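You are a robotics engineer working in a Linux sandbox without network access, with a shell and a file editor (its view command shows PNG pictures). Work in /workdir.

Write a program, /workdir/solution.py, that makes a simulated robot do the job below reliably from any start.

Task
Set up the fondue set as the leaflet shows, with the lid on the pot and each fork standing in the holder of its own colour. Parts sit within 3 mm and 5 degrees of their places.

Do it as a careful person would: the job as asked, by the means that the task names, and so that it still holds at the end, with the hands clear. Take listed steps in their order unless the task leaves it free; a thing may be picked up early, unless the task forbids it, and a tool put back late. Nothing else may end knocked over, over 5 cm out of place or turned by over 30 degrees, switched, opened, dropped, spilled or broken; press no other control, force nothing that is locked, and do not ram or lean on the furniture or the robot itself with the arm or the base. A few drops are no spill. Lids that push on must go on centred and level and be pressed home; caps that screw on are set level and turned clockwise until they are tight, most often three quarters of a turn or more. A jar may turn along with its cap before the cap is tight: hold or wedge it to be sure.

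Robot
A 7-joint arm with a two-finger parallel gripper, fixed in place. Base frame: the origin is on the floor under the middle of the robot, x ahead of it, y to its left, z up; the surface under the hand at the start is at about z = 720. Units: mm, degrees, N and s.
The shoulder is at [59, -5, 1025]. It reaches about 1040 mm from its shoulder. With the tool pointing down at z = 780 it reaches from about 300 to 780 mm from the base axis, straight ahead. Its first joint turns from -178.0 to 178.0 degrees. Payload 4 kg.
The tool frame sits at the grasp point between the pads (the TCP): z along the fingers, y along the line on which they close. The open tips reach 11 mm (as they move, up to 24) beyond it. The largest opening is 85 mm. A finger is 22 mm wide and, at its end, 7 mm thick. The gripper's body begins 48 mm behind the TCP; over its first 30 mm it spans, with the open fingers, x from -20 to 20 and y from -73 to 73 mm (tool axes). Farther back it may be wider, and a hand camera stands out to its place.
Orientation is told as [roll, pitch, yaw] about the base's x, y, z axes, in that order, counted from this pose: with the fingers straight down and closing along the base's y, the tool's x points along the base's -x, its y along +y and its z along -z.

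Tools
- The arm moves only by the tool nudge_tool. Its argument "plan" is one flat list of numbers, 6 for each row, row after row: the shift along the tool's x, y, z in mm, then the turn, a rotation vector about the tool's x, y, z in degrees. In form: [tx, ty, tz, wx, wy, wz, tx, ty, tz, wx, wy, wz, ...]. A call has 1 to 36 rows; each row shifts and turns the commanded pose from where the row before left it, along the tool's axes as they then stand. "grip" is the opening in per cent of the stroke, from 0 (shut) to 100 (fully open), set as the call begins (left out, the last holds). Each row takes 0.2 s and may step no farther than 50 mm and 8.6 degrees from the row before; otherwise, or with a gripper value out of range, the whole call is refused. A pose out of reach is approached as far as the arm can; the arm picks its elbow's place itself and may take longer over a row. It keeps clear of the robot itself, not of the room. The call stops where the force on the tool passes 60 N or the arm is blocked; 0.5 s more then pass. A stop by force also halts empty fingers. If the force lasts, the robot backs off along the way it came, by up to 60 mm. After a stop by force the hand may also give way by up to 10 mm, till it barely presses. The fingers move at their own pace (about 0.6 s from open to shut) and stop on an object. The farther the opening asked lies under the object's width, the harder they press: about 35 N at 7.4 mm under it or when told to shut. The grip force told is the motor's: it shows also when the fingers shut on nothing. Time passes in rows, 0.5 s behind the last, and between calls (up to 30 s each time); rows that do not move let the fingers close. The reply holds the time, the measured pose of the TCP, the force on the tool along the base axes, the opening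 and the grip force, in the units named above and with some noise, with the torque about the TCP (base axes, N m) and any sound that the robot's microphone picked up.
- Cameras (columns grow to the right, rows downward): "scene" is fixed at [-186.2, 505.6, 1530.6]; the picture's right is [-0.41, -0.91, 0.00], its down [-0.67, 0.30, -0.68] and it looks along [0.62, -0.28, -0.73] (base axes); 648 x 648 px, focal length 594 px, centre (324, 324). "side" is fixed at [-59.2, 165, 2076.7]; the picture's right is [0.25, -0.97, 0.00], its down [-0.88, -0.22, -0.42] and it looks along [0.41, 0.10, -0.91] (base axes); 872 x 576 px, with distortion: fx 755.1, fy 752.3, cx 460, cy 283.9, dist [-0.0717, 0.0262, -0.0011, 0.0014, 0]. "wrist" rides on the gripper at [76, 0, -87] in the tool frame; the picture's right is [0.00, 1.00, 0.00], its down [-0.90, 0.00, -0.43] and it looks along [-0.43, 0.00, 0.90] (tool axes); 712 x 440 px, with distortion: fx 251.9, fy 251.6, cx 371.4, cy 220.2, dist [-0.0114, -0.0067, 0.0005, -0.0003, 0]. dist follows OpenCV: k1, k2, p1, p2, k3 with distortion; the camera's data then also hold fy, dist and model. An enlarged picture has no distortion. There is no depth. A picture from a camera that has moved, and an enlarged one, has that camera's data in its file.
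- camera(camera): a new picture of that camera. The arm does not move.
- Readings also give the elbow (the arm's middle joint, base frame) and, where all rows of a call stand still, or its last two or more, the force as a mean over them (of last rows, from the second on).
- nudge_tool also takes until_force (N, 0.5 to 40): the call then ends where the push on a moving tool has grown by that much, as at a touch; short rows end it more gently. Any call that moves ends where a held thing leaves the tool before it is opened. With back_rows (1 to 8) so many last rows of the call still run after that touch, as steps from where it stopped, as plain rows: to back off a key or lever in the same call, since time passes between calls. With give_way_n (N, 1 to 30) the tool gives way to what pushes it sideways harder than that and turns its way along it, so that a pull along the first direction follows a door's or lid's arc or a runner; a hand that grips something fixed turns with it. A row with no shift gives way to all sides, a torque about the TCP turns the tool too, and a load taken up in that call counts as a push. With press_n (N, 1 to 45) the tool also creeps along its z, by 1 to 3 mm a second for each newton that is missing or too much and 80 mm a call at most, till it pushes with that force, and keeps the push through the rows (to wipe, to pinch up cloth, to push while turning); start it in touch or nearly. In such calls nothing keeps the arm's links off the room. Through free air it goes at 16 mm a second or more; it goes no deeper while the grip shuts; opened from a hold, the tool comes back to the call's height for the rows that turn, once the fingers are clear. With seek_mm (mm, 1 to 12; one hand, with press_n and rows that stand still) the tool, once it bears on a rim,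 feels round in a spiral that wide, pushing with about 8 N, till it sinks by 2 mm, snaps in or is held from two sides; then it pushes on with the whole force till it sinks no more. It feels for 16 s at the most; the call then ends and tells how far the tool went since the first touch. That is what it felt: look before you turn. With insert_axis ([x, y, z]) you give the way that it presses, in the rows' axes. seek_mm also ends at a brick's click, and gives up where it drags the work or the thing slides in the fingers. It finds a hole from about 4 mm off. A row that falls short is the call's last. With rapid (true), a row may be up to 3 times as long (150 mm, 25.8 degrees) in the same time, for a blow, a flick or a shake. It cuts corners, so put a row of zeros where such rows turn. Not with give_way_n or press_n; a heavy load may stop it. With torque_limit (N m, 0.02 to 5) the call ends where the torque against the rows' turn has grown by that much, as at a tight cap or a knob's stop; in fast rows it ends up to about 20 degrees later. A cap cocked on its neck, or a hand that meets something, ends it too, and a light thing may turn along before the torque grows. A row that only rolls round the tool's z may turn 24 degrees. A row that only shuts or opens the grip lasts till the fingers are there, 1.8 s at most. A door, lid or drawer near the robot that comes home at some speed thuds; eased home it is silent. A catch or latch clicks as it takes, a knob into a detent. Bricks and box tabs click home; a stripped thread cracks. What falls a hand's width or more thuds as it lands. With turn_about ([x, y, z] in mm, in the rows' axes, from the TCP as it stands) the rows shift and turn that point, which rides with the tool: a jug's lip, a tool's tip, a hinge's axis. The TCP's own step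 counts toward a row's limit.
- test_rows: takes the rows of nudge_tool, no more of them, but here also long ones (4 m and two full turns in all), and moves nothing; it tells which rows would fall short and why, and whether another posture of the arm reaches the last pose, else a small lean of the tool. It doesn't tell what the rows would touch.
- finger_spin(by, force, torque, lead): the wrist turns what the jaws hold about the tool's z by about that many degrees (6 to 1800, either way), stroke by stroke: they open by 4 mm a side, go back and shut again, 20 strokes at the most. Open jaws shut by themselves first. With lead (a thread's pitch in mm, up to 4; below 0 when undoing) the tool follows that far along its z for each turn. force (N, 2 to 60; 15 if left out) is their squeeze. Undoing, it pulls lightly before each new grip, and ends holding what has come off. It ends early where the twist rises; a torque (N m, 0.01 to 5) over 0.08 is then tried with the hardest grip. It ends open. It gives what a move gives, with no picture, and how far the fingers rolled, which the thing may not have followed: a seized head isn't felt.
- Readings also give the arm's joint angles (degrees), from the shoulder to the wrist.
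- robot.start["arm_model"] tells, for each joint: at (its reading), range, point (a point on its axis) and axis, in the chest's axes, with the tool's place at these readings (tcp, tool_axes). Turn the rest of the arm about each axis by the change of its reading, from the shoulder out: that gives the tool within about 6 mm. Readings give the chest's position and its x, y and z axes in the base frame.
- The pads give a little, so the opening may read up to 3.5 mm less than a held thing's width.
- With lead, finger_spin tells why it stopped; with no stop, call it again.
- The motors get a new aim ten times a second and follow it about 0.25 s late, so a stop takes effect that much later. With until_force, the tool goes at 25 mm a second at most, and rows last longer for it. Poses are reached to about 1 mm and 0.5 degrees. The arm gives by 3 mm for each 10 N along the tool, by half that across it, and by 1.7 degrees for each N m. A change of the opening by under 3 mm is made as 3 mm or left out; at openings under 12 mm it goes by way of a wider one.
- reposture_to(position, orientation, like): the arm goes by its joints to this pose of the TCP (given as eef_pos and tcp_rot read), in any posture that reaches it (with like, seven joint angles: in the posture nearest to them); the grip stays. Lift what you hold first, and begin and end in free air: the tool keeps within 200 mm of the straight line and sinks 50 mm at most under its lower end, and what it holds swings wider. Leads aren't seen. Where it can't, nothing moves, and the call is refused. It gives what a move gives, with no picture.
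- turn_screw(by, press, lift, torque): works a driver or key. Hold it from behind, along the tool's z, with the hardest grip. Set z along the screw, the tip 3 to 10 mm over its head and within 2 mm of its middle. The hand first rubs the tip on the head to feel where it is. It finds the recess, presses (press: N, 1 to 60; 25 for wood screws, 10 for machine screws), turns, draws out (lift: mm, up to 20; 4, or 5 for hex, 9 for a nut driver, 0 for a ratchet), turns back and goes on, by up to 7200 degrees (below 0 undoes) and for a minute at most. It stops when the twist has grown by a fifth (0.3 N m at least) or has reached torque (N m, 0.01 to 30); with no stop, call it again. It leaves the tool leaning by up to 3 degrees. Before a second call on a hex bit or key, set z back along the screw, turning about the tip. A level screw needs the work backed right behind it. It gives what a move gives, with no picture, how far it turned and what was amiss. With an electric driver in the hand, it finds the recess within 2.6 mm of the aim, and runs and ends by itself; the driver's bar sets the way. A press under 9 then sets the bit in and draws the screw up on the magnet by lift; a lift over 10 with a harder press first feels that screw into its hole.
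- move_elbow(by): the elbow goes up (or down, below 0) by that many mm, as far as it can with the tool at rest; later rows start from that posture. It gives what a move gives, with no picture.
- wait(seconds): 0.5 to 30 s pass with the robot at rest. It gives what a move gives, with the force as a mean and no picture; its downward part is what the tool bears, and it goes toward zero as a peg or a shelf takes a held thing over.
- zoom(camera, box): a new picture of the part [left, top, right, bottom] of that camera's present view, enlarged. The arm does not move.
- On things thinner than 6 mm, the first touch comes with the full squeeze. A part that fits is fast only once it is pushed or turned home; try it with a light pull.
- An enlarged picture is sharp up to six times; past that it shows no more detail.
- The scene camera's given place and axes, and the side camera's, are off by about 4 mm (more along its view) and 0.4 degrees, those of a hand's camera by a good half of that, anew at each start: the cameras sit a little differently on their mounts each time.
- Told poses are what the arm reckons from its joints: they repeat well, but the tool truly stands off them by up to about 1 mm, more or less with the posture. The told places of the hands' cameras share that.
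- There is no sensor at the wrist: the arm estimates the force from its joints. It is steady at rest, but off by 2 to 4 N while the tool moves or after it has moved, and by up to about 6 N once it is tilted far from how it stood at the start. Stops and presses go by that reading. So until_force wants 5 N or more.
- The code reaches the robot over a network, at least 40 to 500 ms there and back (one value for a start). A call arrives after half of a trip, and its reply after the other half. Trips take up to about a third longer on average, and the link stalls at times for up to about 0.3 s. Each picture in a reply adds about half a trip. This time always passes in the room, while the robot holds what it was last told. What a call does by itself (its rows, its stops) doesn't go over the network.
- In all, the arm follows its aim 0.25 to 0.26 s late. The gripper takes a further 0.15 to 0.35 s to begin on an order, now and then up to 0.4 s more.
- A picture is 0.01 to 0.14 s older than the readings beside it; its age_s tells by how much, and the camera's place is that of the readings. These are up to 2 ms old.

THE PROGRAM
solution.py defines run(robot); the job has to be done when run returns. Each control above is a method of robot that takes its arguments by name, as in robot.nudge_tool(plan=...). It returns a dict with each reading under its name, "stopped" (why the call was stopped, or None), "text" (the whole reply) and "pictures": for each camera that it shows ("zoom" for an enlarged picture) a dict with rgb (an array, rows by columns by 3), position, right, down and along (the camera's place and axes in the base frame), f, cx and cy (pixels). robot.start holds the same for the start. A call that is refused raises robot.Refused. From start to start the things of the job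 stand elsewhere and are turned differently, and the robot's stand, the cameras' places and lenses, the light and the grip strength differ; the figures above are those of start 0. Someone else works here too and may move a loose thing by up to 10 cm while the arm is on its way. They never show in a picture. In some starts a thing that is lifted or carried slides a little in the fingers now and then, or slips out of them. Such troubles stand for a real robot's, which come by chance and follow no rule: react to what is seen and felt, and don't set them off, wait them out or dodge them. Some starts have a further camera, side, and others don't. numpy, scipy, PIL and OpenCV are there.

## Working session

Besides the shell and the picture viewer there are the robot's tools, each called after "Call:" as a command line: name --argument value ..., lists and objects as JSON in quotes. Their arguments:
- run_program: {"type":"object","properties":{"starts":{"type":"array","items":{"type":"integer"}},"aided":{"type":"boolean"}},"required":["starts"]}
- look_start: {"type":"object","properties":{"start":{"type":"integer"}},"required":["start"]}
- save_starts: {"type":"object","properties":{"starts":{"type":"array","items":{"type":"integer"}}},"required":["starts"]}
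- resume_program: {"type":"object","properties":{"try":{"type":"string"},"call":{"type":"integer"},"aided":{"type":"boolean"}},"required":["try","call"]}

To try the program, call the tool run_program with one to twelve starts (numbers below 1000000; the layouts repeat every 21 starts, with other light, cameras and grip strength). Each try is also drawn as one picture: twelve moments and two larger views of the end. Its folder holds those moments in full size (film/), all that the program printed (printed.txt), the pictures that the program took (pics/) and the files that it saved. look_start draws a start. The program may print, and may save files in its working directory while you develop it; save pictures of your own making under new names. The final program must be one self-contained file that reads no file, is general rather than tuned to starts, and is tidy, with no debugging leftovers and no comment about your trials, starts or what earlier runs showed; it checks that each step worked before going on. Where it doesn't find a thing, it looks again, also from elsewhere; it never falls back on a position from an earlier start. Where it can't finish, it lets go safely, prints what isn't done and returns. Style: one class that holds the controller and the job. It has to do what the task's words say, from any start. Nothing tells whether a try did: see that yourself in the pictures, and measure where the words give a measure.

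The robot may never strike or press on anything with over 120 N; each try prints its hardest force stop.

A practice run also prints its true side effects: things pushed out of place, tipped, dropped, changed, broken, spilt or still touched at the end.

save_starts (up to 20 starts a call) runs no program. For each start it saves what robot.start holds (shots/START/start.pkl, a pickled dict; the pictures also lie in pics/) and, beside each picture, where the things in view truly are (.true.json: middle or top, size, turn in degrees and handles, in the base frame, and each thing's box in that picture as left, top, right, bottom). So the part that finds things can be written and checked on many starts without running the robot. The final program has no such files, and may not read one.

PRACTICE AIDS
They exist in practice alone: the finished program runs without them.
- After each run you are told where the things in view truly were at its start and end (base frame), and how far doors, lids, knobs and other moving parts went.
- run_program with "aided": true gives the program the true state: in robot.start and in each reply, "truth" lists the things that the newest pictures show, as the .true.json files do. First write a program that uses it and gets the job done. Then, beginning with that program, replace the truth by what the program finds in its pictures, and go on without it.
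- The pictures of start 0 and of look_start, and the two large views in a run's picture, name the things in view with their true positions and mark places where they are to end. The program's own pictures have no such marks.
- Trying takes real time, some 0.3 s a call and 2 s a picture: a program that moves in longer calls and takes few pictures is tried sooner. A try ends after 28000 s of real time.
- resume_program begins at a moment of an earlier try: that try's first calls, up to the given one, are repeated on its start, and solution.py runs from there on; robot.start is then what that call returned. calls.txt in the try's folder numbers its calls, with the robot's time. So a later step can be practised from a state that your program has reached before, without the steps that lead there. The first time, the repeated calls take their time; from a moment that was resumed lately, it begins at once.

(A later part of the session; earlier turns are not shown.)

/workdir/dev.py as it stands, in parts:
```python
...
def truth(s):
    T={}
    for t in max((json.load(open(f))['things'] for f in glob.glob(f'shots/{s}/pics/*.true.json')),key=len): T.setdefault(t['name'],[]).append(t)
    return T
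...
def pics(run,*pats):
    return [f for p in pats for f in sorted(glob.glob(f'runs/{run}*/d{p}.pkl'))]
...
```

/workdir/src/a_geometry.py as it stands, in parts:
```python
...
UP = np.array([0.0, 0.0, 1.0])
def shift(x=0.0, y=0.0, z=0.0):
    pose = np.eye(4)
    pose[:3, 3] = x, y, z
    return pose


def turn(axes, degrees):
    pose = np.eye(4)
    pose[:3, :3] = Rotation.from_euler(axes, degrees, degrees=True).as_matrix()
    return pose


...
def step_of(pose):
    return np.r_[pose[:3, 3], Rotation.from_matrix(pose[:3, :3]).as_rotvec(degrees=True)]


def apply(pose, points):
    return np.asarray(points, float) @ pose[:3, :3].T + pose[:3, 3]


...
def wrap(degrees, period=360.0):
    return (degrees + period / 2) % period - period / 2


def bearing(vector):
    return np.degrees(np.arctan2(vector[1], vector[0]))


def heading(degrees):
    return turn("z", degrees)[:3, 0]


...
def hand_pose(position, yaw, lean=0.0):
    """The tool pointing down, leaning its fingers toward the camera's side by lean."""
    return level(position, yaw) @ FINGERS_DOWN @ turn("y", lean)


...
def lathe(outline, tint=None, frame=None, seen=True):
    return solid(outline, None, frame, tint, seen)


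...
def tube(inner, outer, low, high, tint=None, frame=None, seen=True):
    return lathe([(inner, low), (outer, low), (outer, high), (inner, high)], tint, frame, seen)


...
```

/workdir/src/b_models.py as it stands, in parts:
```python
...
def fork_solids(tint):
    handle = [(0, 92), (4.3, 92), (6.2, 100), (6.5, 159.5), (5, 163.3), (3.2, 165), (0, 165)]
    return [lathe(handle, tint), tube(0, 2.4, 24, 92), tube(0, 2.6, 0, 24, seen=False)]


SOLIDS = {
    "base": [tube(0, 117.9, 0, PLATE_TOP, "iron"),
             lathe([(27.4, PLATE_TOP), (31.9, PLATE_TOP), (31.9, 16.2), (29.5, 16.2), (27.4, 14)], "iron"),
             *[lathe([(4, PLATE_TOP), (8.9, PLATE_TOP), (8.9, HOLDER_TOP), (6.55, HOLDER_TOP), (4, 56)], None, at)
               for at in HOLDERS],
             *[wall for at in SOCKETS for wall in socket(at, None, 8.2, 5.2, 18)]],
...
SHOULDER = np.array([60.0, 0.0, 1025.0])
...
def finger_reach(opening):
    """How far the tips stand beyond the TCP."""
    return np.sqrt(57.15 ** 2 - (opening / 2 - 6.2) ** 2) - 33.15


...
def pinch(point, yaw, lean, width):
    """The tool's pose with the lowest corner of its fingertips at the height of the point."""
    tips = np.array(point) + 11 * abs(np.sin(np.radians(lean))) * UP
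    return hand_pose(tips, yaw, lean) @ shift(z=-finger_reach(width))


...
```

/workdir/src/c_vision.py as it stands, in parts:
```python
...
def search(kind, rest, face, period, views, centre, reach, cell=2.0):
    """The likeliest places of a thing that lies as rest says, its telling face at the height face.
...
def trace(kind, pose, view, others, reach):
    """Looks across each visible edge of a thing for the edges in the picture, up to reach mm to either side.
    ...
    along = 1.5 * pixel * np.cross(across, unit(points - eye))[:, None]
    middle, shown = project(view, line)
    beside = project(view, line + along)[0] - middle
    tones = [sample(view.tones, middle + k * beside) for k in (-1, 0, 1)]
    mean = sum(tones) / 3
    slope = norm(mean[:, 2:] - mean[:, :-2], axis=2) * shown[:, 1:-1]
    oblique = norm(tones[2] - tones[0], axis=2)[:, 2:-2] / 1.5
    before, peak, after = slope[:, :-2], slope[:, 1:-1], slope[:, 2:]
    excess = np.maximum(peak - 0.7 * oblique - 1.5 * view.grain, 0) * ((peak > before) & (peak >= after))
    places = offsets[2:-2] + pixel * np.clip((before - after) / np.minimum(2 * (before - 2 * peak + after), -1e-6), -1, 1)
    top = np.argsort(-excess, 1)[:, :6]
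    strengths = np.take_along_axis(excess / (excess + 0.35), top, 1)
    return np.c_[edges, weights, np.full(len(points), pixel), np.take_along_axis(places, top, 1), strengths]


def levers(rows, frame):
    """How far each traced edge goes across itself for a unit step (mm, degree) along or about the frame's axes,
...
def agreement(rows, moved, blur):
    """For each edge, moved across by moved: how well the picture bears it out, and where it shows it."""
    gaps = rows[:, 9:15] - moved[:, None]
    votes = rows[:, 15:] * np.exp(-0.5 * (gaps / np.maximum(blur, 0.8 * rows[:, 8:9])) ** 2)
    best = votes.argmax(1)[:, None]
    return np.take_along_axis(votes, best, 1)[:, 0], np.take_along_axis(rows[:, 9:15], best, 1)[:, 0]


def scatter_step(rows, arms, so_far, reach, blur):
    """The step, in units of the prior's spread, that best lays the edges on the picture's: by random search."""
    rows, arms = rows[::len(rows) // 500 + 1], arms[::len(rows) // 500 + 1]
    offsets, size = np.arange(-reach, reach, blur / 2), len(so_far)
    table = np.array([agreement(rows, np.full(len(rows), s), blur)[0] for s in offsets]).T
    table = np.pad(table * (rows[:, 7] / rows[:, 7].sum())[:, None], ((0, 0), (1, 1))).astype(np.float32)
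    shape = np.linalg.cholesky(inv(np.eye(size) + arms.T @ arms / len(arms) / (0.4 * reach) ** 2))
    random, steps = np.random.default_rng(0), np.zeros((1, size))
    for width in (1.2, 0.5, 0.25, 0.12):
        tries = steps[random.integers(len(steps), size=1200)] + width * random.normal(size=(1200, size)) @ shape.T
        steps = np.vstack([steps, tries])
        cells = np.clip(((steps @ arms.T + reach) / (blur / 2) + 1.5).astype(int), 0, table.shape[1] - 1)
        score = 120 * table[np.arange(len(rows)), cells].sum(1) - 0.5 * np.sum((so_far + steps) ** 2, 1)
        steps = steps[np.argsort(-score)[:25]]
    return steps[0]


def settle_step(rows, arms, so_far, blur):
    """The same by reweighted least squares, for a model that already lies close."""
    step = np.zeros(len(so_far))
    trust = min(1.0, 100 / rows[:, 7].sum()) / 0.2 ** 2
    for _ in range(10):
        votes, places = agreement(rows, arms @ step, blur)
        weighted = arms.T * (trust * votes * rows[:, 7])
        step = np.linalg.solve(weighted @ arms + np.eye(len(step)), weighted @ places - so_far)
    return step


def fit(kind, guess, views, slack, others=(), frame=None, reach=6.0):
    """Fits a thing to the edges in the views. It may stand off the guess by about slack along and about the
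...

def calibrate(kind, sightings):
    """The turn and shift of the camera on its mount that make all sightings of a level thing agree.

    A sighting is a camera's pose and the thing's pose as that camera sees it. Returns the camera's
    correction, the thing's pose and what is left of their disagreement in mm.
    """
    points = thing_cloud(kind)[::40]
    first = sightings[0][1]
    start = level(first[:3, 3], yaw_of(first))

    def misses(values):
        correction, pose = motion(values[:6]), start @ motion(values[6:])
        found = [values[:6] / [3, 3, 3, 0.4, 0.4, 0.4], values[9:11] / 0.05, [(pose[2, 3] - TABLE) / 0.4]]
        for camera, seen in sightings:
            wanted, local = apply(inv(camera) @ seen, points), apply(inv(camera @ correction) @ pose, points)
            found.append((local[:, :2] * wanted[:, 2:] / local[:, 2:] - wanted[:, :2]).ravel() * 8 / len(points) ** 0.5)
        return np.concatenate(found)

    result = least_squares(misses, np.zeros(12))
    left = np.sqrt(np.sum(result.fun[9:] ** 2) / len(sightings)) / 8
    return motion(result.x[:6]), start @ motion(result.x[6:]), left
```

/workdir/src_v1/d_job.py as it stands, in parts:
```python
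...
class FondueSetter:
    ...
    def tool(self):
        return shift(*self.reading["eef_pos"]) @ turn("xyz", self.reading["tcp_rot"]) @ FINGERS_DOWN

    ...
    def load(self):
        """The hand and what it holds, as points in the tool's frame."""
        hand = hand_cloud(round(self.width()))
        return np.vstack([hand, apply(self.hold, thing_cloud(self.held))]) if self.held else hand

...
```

```bash
cd /workdir && cat > sub.py <<'E'
def sub(f,a,b):
    s=open(f).read(); assert s.count(a)==1,(f,a[:60],s.count(a)); open(f,'w').write(s.replace(a,b))
def between(f,a,b,new):
    s=open(f).read(); i=s.index(a); j=s.index(b,i); open(f,'w').write(s[:i]+new+s[j:])
g,m,v,j='src/a_geometry.py','src/b_models.py','src/c_vision.py','src/d_job.py'
E
python3 - <<'E'
from sub import *
between(v,'def scatter_step(','def settle_step(','''def scatter_step(rows, arms, so_far, reach, blur):
    """The step, in units of the prior's spread, that best lays the edges on the picture's: by random search."""
    rows, arms = rows[::len(rows) // 500 + 1], arms[::len(rows) // 500 + 1]
    cell, size = max(blur / 6, 0.15), len(so_far)
    table = np.array([sum(agreement(rows, np.full(len(rows), s), b)[0] for b in (blur, max(blur / 4, 0.35)))
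                      for s in np.arange(-reach, reach, cell)]).T
    table = np.pad(table * (rows[:, 7] / rows[:, 7].sum())[:, None], ((0, 0), (1, 1))).astype(np.float32)
    shape = np.linalg.cholesky(inv(np.eye(size) + arms.T @ arms / len(arms) / (0.4 * reach) ** 2))
    random, steps = np.random.default_rng(0), np.zeros((1, size))
    for width, kept in ((1.2, 80), (0.4, 50), (0.2, 25), (0.1, 1)):
        tries = steps[random.integers(len(steps), size=1500)] + width * random.normal(size=(1500, size)) @ shape.T
        steps = np.vstack([steps, tries])
        cells = np.clip(((steps @ arms.T + reach) / cell + 1.5).astype(int), 0, table.shape[1] - 1)
        score = 60 * table[np.arange(len(rows)), cells].sum(1) - 0.5 * np.sum((so_far + steps) ** 2, 1)
        steps = steps[np.argsort(-score)[:kept]]
    return steps[0]


''')
sub(v,'1.5 * view.grain','2 * view.grain')
sub(m,'''    handle = [(0, 92), (4.3, 92), (6.2, 100), (6.5, 159.5), (5, 163.3), (3.2, 165), (0, 165)]
    return [lathe(handle, tint), tube(0, 2.4, 24, 92), tube(0, 2.6, 0, 24, seen=False)]''',
'''    handle = [(0, 92), (4, 92), (6, 101), (6.4, 130), (6.4, 159), (4.5, 165), (0, 165)]
    return [lathe(handle, tint), tube(0, 2.2, 22, 92), tube(0, 2.6, 0, 23, seen=False)]''')
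E
cat > t16.py <<'E'
from dev import *
# fork outline from many held pictures
V=[load(f) for run in ['013_start2','013_start3','013_start4','013_start7','013_start8'] for f in pics(run,'*_held_*fork')[::3]]
def make(p): return [lathe([(0,p[0]),(p[1],p[0]),(p[2],p[3]),(p[4],p[5]),(p[6],p[7]),(p[8],165),(0,165)]),tube(0,p[9],22,p[0]),tube(0,2.6,0,23,seen=False)]
p=np.array([92,4,6,101,6.4,130,6.4,159,4.5,2.2]); 
def score(p):
    SOLIDS['fork']=make(p); out=[]
    for v,P in zip(V,Ps):
        rows=trace('fork',P,v,(),1.2); arms=levers(rows,v.tool)*np.r_[.3,.4,.6,.3,.1,.01,.02]
        st=settle_step(rows,arms,np.zeros(7),.3); out.append(np.average(agreement(rows,arms@st,.25)[0],weights=rows[:,7]))
    return np.mean(out)
SOLIDS['fork']=make(p)
Ps=[fit('fork',v.d['poses'][v.d['items'][0][0]],[v],[.3,.6,1,.8,.1,.6],(),v.tool,3.5)[0] for v in V]
best=score(p); print(len(V),best)
for it in range(3):
    for i,d in enumerate([1,.25,.15,2,.1,10,.1,1.5,.2,.1]):
        for s in (1,-1):
            while True:
                q=p.copy(); q[i]+=s*d/(1+it); sc=score(q)
                if sc>best+2e-4: best,p=sc,q
                else: break
    SOLIDS['fork']=make(p)
    Ps=[fit('fork',v.d['poses'][v.d['items'][0][0]],[v],[.3,.6,1,.8,.1,.6],(),v.tool,3.5)[0] for v in V]; best=score(p)
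    print(p,best, np.mean([step_of(inv(v.tool)@P@inv(v.d['poses'][v.d['items'][0][0]])@v.tool) for v,P in zip(V,Ps)],0))
E
time python3 t16.py
```

```text
16 0.6639944369376365
[ 92.     4.     6.15 101.     6.6  140.     6.4  159.     4.5    2.4 ] 0.6957445527546255 [ 0.4  -0.   -0.43 -0.05  0.12  0.  ]
[ 92.     4.12   6.15 100.     6.65 140.     6.4  159.75   4.5    2.4 ] 0.7055929677868248 [ 0.28  0.   -0.36 -0.05  0.09  0.  ]
[ 91.67   4.12   6.1   99.33   6.68 140.     6.47 159.75   4.43   2.37] 0.7139824005185569 [ 0.14 -0.01 -0.26 -0.05  0.05  0.  ]
real	0m9.185s
user	0m12.259s
sys	0m0.132s
```

```bash
cd /workdir && python3 - <<'E'
from sub import *
sub(m,'''    handle = [(0, 92), (4, 92), (6, 101), (6.4, 130), (6.4, 159), (4.5, 165), (0, 165)]
    return [lathe(handle, tint), tube(0, 2.2, 22, 92), tube(0, 2.6, 0, 23, seen=False)]''',
'''    handle = [(0, 92), (4.1, 92), (6.1, 99.5), (6.55, 140), (6.45, 160), (4.5, 165), (0, 165)]
    return [lathe(handle, tint), tube(0, 2.35, 21, 92), tube(0, 3.1, 0, 23, seen=False)]''')
sub(v,'def calibrate(','''def fit_held(kind, guess, view):
    """Fits a thing in the fingers: where it was, unless the picture speaks for its having slid or swung."""
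    frame = view.tool @ turn("y", np.degrees(np.arctan2(-view.tool[2, 0], -view.tool[2, 2])))
    pose, support = fit(kind, guess, [view], [0.2, 0.6, 0.3, 0.8, 0.3, 0.6], (), frame, 3.5)
    options = [(support + 0.06, pose, support)]
    for drop in range(0, 33, 8):
        pose, support = fit(kind, shift(*frame[:3, 2] * drop) @ guess, [view], [0.6, 0.6, 3, 2, 5, 1], (), frame, 14)
        options.append((support, pose, support))
    fit_held.scores = np.array([o[2] for o in options])  # DEV
    return max(options, key=lambda option: option[0])[1:]


def calibrate(''')
E
cat > t17.py <<'E'
from dev import *
rng=np.random.default_rng(1)
res={}
kinds=sys.argv[1:]
for run in ['013_start2','013_start3','013_start4','013_start5','013_start7','013_start8']:
  for f in pics(run,'*_held_*'):
    k=f[:-4].split('_')[-1]; n=res.setdefault(k,[])
    if k not in kinds or k=='fork' and rng.random()<.5: continue
    v=load(f); name=v.d['items'][0][0]; g=v.d['poses'][name]
    p0,s0=fit(name,g,[v],[0.2,0.6,0.3,0.8,0.3,0.6],(),v.tool,3.5)
    p1,s1=fit_held(name,g,v); sc=fit_held.scores
    drop,pitch=rng.uniform(0,28 if k in('leg','fork') else 10),rng.normal()*4
    g2=shift(z=drop)@v.tool@turn('y',pitch)@inv(v.tool)@p0
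    p2,s2=fit_held(name,g2,v)
    e=lambda p:(inv(v.tool)@p)[:3,3]-(inv(v.tool)@p0)[:3,3]
    n.append(np.r_[s0,sc[1:].max()-s0,e(p1),e(p2)])
    if norm(e(p1)[:2])>1.2 or norm(e(p2)[:2])>1.5: print(f[5:],sc,e(p1),'|',round(drop),round(pitch,1),fit_held.scores,e(p2))
for k,n in res.items():
  if n:
    n=np.array(n); print(k,len(n)); print('  med',np.median(n,0)); print('  min',n.min(0)); print('  max',n.max(0))
E
time python3 t17.py leg fork
```

```text
013_start2/d026_held_first_leg.pkl [0.58 0.6  0.58 0.45 0.45 0.4 ] [0. 0. 0.] | 14 3.3 [0.4  0.49 0.6  0.6  0.58 0.45] [ 6.31  0.03 -1.78]
013_start2/d031_held_second_leg.pkl [0.6  0.58 0.57 0.48 0.46 0.34] [0.   0.01 0.  ] | 9 1.8 [0.45 0.45 0.58 0.57 0.44 0.46] [ 6.14  0.03 -2.01]
013_start3/d026_held_first_leg.pkl [0.65 0.65 0.58 0.47 0.47 0.38] [ 0.01 -0.    0.  ] | 13 0.7 [0.46 0.49 0.6  0.6  0.42 0.47] [ 5.45  0.04 -1.42]
013_start3/d031_held_second_leg.pkl [0.59 0.6  0.6  0.46 0.45 0.42] [-0.   -0.01  0.01] | 17 -0.3 [0.36 0.5  0.59 0.59 0.56 0.47] [ 7.02 -0.02 -2.17]
013_start5/d027_held_first_leg.pkl [0.71 0.72 0.58 0.42 0.42 0.37] [-0.   -0.01  0.01] | 28 7.0 [0.31 0.41 0.43 0.43 0.58 0.57] [12.22 -0.3  -4.03]
013_start7/d031_held_second_leg.pkl [0.65 0.62 0.62 0.46 0.46 0.38] [0.01 0.   0.01] | 14 2.0 [0.44 0.51 0.62 0.59 0.62 0.46] [ 6.15 -0.13 -1.65]
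013_start8/d026_held_first_leg.pkl [0.61 0.6  0.6  0.43 0.45 0.38] [-0.   -0.    0.01] | 11 -0.1 [0.36 0.42 0.6  0.6  0.44 0.44] [ 6.36 -0.1  -1.82]
013_start8/d031_held_second_leg.pkl [0.58 0.59 0.59 0.45 0.44 0.39] [-0. -0.  0.] | 27 -2.3 [0.45 0.47 0.43 0.46 0.59 0.59] [ 6.61 -0.07 -1.99]
013_start8/d034_held_second_leg.pkl [0.55 0.64 0.64 0.44 0.44 0.4 ] [ 5.63 -0.05 -1.84] | 6 2.0 [0.42 0.64 0.63 0.64 0.43 0.43] [ 5.63 -0.06 -1.83]
013_start8/d036_held_second_leg.pkl [0.53 0.65 0.65 0.48 0.44 0.33] [ 5.92 -0.01 -1.97] | 0 -3.7 [0.51 0.65 0.65 0.47 0.44 0.4 ] [ 5.96 -0.02 -2.22]
leg 36
  med [ 0.65  0.   -0.   -0.    0.01  0.1   0.   -0.39]
  min [ 0.54 -0.03 -1.   -0.05 -1.97 -0.96 -0.3  -4.03]
  max [ 0.74  0.14  5.92  0.04  2.91 12.22  0.14  2.76]
fork 27
  med [ 0.76  0.    0.    0.    0.    0.18  0.   -0.11]
  min [ 0.61 -0.01 -0.03 -0.01 -0.01 -0.07 -0.02 -1.  ]
  max [0.8  0.01 0.11 0.02 0.01 0.59 0.06 0.56]
real	0m48.607s
user	1m36.387s
sys	0m0.060s
```

```bash
cd /workdir && python3 - <<'E'
import pickle,numpy as np
np.set_printoptions(precision=1,suppress=True,linewidth=200)
for s in (0,5,13):
    d=pickle.load(open(f'shots/{s}/start.pkl','rb'))
    if s==0: print(d['arm_model']); print([k for k in d])
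    print(d['chest position'], d['eef_pos'], d['joint angles'])
E
grep -rh "test_rows" runs/*/calls.txt | head -3; grep -l "would" runs/*/printed.txt | head; grep -h "would" runs/*/printed.txt | head -5 | cut -c1-600
```

```text
{'at': [-5.94, 29.44, -42.44, 66.75, 19.36, 90.57, 147.6], 'range': [[-175.0, 175.0], [-126.0, 126.0], [-175.0, 175.0], [2.0, 145.0], [-175.0, 175.0], [-117.0, 117.0], [-175.0, 175.0]], 'point': [[60.0, 0.0, -128.4], [59.4, -5.3, 0.0], [161.6, -22.4, 183.2], [261.2, -28.0, 368.5], [434.0, 88.6, 372.9], [523.4, 145.5, 374.0], [523.4, 145.7, 206.5]], 'axis': [[0.0, 0.0, 1.0], [0.1035, 0.9946, 0.0], [-0.4889, 0.0509, -0.8709], [-0.5081, 0.7949, 0.3317], [-0.8445, -0.5354, -0.0106], [-0.5354, 0.8446, 0.0002], [-0.0004, -0.0005, 1.0]], 'slides': [False, False, False, False, False, False, False], 'tcp': [523.4, 145.8, 64.5], 'tool_axes': [[-1.0, 0.0004, -0.0004], [0.0004, 1.0, 0.0005], [0.0004, 0.0005, -1.0]]}
['stopped', 'text', 'clock', 'eef_pos', 'tcp_rot', 'ft_force', 'wrist_torque', 'grip_width', 'grasp_force', 'joint angles', 'elbow', 'chest position', 'chest axes', 'pictures', 'arm_model']
[0.1, -0.1, 1024.7] [523.3, 145.8, 1089.3] [-5.9, 29.4, -42.4, 66.7, 19.4, 90.6, 147.6]
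[0.1, 0.1, 1024.8] [459.7, 28.9, 1017.0] [130.3, -41.6, 88.1, 96.9, 41.6, 86.1, 133.4]
[-0.1, 0.1, 1024.6] [29.8, 458.9, 1018.4] [92.6, 22.0, -1.4, 84.0, 0.5, 73.9, 85.9]
2 3.2 s test_rows
3 3.4 s test_rows
4 3.6 s test_rows
runs/006_start0/printed.txt
{'stopped': None, 'text': 'would fall short: row 3 (row 3: joint 6, 7 at its end (1 is at the shoulder); short by 1.0 mm and 12.0 degrees; another posture of the arm reaches the last pose)', 'would fall short': 'row 3 (row 3: joint 6, 7 at its end (1 is at the shoulder); short by 1.0 mm and 12.0 degrees; another posture of the arm reaches the last pose)', 'pictures': {}}
{'stopped': None, 'text': 'would fall short: row 1 (row 1: joint 4, 6 at its end (1 is at the shoulder); short by 224.0 mm and 0.0 degrees; no clear posture reaches the last pose from here)', 'would fall short': 'row 1 (row 1: joint 4, 6 at its end (1 is at the shoulder); short by 224.0 mm and 0.0 degrees; no clear posture reaches the last pose from here)', 'pictures': {}}
```

```bash
cd /workdir && python3 - <<'E'
from dev import *
ims=[]
for s in range(20):
    d=pickle.load(open(f'shots/{s}/start.pkl','rb')); T=truth(s)
    b=np.array(T['fondue stand base'][0]['centre']); az=bearing(b-SHOULDER); Rz=turn('z',-az)
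    rel=lambda n:apply(Rz,np.mean([t['centre'] for t in T[n]],0)-b)[:2].round() if n in T else None
    forks=np.mean([T[n][0]['centre'] for n in T if 'fork' in n],0)
    print(s,round(norm((b-SHOULDER)[:2])),round(az),'yaw',round(wrap(T['fondue stand base'][0]['yaw']-az)),*[(n.split()[-1],rel(n)) for n in ('burner cup','fuel tin','flame collar','bowed leg','pot ring','fondue pot','pot lid')],'forks',apply(Rz,forks-b)[:2].round())
E
```

```text
0 525 37 yaw -82 ('cup', array([-250.,  166.])) ('tin', array([-188.,   94.])) ('collar', array([-196., -106.])) ('leg', array([159., 216.])) ('ring', array([ -8., 217.])) ('pot', array([ 102., -241.])) ('lid', array([-106., -281.])) forks [-156.  213.]
1 574 38 yaw -83 ('cup', array([-204.,   94.])) ('tin', array([-230.,    1.])) ('collar', array([-161., -141.])) ('leg', array([181., 203.])) ('ring', array([ -5., 216.])) ('pot', array([  51., -232.])) ('lid', array([-110., -284.])) forks [-182.  230.]
2 535 28 yaw -71 ('cup', array([-195.,    9.])) ('tin', array([-162.,  -63.])) ('collar', array([-171., -145.])) ('leg', array([125., 255.])) ('ring', array([-24., 250.])) ('pot', array([ 177., -230.])) ('lid', array([  10., -308.])) forks [-198.  186.]
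3 525 37 yaw -82 ('cup', array([-188.,   86.])) ('tin', array([-175.,  -12.])) ('collar', array([-169., -132.])) ('leg', array([163., 169.])) ('ring', array([ -8., 217.])) ('pot', array([ 155., -238.])) ('lid', array([ -59., -295.])) forks [-159.  207.]
4 584 36 yaw -82 ('cup', array([-207.,   96.])) ('tin', array([-189.,  -26.])) ('collar', array([-152., -108.])) ('leg', array([164., 224.])) ('ring', array([-23., 235.])) ('pot', array([  95., -277.])) ('lid', array([-122., -265.])) forks [-177.  257.]
5 526 23 yaw -68 ('cup', array([-190.,   12.])) ('tin', array([-175.,  -55.])) ('collar', array([-146., -154.])) ('leg', array([ 64., 320.])) ('ring', array([-87., 236.])) ('pot', array([ 156., -185.])) ('lid', array([ -28., -311.])) forks [-247.  178.]
6 469 29 yaw -71 ('cup', array([-201.,   62.])) ('tin', array([-166.,  -43.])) ('collar', array([-138., -143.])) ('leg', array([125., 278.])) ('ring', array([-23., 227.])) ('pot', array([ 152., -205.])) ('lid', array([ -29., -265.])) forks [-157.  198.]
7 525 37 yaw -82 ('cup', array([-195.,   57.])) ('tin', array([-191.,  -82.])) ('collar', array([-175., -160.])) ('leg', array([173., 204.])) ('ring', array([ -5., 217.])) ('pot', array([ 132., -225.])) ('lid', array([ -47., -211.])) forks [-165.  217.]
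8 534 32 yaw -77 ('cup', array([-197.,   70.])) ('tin', array([-176.,  -36.])) ('collar', array([-147., -160.])) ('leg', array([143., 238.])) ('ring', array([-28., 214.])) ('pot', array([ 192., -254.])) ('lid', array([   5., -357.])) forks [-206.  192.]
9 568 41 yaw -86 ('cup', array([-248.,   89.])) ('tin', array([-180.,   -5.])) ('collar', array([-172.,  -85.])) ('leg', array([126., 256.])) ('ring', array([-35., 238.])) ('pot', array([  96., -320.])) ('lid', array([-115., -230.])) forks [-179.  229.]
10 565 21 yaw -68 ('cup', array([-235.,   35.])) ('tin', array([-185.,  -61.])) ('collar', array([150.,  91.])) ('leg', array([ 90., 270.])) ('ring', array([-64., 218.])) ('pot', array([ 157., -212.])) ('lid', array([ -38., -263.])) forks [-197.  165.]
11 565 22 yaw -67 ('cup', array([-191.,   10.])) ('tin', array([-261.,   79.])) ('collar', array([-134., -130.])) ('leg', array([109., 237.])) ('ring', array([-65., 206.])) ('pot', array([ 213., -211.])) ('lid', array([ -23., -317.])) forks [-203.  159.]
12 557 25 yaw -70 ('cup', array([-214.,   66.])) ('tin', array([-176.,  -21.])) ('collar', array([-140., -136.])) ('leg', array([129., 229.])) ('ring', array([-64., 239.])) ('pot', array([ 162., -186.])) ('lid', array([ -30., -279.])) forks [-205.  196.]
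13 586 40 yaw -86 ('cup', array([-228.,  189.])) ('tin', array([-172.,   82.])) ('collar', array([-167., -101.])) ('leg', array([152., 239.])) ('ring', array([-11., 255.])) ('pot', array([  84., -294.])) ('lid', array([-143., -236.])) forks [-151.  240.]
14 503 35 yaw -77 ('cup', array([-212.,  102.])) ('tin', array([-215.,   22.])) ('collar', array([-195.,  -91.])) ('leg', array([114., 262.])) ('ring', array([-41., 238.])) ('pot', array([ 117., -248.])) ('lid', array([ -91., -235.])) forks [-191.  233.]
15 477 35 yaw -81 ('cup', array([-205.,   86.])) ('tin', array([-169.,    5.])) ('collar', array([-155.,  -83.])) ('leg', array([156., 237.])) ('ring', array([ -6., 224.])) ('pot', array([  69., -256.])) ('lid', array([-144., -256.])) forks [-176.  212.]
16 485 30 yaw -75 ('cup', array([-247.,  107.])) ('tin', array([-197.,   37.])) ('collar', array([ -98., -201.])) ('leg', array([145., 248.])) ('ring', array([-33., 214.])) ('pot', array([ 179., -311.])) ('lid', array([ -43., -327.])) forks [-169.  189.]
17 547 27 yaw -72 ('cup', array([-188.,   46.])) ('tin', array([-168.,  -80.])) ('collar', array([-115., -173.])) ('leg', array([120., 222.])) ('ring', array([-45., 208.])) ('pot', array([ 176., -274.])) ('lid', array([ -20., -279.])) forks [-216.  189.]
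18 526 27 yaw -75 ('cup', array([-207.,   73.])) ('tin', array([-191.,  -11.])) ('collar', array([-197.,  -98.])) ('leg', array([ 84., 287.])) ('ring', array([-62., 240.])) ('pot', array([ 121., -266.])) ('lid', array([ -83., -272.])) forks [-232.  209.]
19 547 27 yaw -72 ('cup', array([-227.,   68.])) ('tin', array([-178.,  -50.])) ('collar', array([-133., -156.])) ('leg', array([120., 238.])) ('ring', array([-46., 211.])) ('pot', array([ 170., -264.])) ('lid', array([ -36., -310.])) forks [-180.  177.]
```

```bash
cd /workdir && python3 - <<'E'
from sub import *
between(m,'def handling(','# What carries each part','''def pinch(point, yaw, lean, width, cost=0.0):
    """A grasp of that width with the lowest corner of the fingertips at the height of the point."""
    tips = np.array(point) + 11 * abs(np.sin(np.radians(lean))) * UP
    return SimpleNamespace(pose=hand_pose(tips, yaw, lean) @ shift(z=-finger_reach(width)), width=width, cost=cost)


def across(tips, width, leans=(0, 12, 24)):
    return [pinch(tips * UP, yaw, lean, width) for yaw in range(0, 360, 15) for lean in leans]


def by_wall(radius, tips, width, angles, leans, cost=0.0):
    return [pinch(radius * heading(a) + tips * UP, a + side, lean, width, cost)
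            for a in angles for side in (-90, 90) for lean in leans]


def handling(grasps, margin, standoff, depth, spin):
    """How a part is handled: the grasps in its frame, how much wider the fingers open for them and from how far
    they approach, how deep the part goes into its seat, and the turn after which it fits the seat again.
    """
    return SimpleNamespace(grasps=grasps, margin=margin, standoff=standoff, depth=depth, spin=spin)


HANDLING = {
    "cup": handling(across(11, 54), 22, 45, 7, 15),
    "tin": handling(across(26.5, 45), 24, 40, 25, 15),
    "collar": handling(across(2.5, 53), 22, 45, 13, 30),
    "leg": handling([pinch([12 - lean / 3, 0, 60], 0, -lean, 10, 12) for lean in (0, 10, 20, 30)]
                    + [pinch([12 + lean / 3, 0, 60], 180, lean, 10) for lean in (0, 20, 30)], 18, 55, 18, 360),
    "ring": handling(by_wall(66.2, 1.3, 32, (30, 150, 270), (-12, 0, 12))
                     + by_wall(58, 1.3, 14, (90, 210, 330), (-12, 0, 12), 40), 20, 45, 13, 120),
    "pot": handling(by_wall(64.3, 31, 5, [*range(40, 141, 10), *range(220, 321, 10)], (-24, -12, 0, 12, 24)),
                    25, 60, 6, 180),
    "lid": handling(across(22, 30), 26, 45, 6, 15),
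    "fork": handling(across(128, 13, [0]), 15, 60, 50, 15),
}

''')
E
python3 - <<'E'
from dev import *
for yaw,lean in ((0,0),(0,-10),(0,-20),(0,-30),(180,0),(180,20),(180,30)):
    p=hand_pose([12,0,84],yaw,lean); print(yaw,lean,apply(p,[0,0,finger_reach(10)]))
for g in HANDLING['leg'].grasps: print(g.pose[:3,3])
E
```

```text
0 0 [12.    0.   60.01]
0 -10 [16.17  0.   60.38]
0 -20 [20.2   0.   61.46]
0 -30 [23.99  0.   63.23]
180 0 [12.    0.   60.01]
180 20 [20.2  -0.   61.46]
180 30 [23.99 -0.   63.23]
[12.    0.   83.99]
[ 4.5   0.   85.53]
[-2.87  0.   86.3 ]
[-9.99  0.   86.27]
[12.   -0.   83.99]
[10.46  0.   86.3 ]
[10.01  0.   86.27]
```

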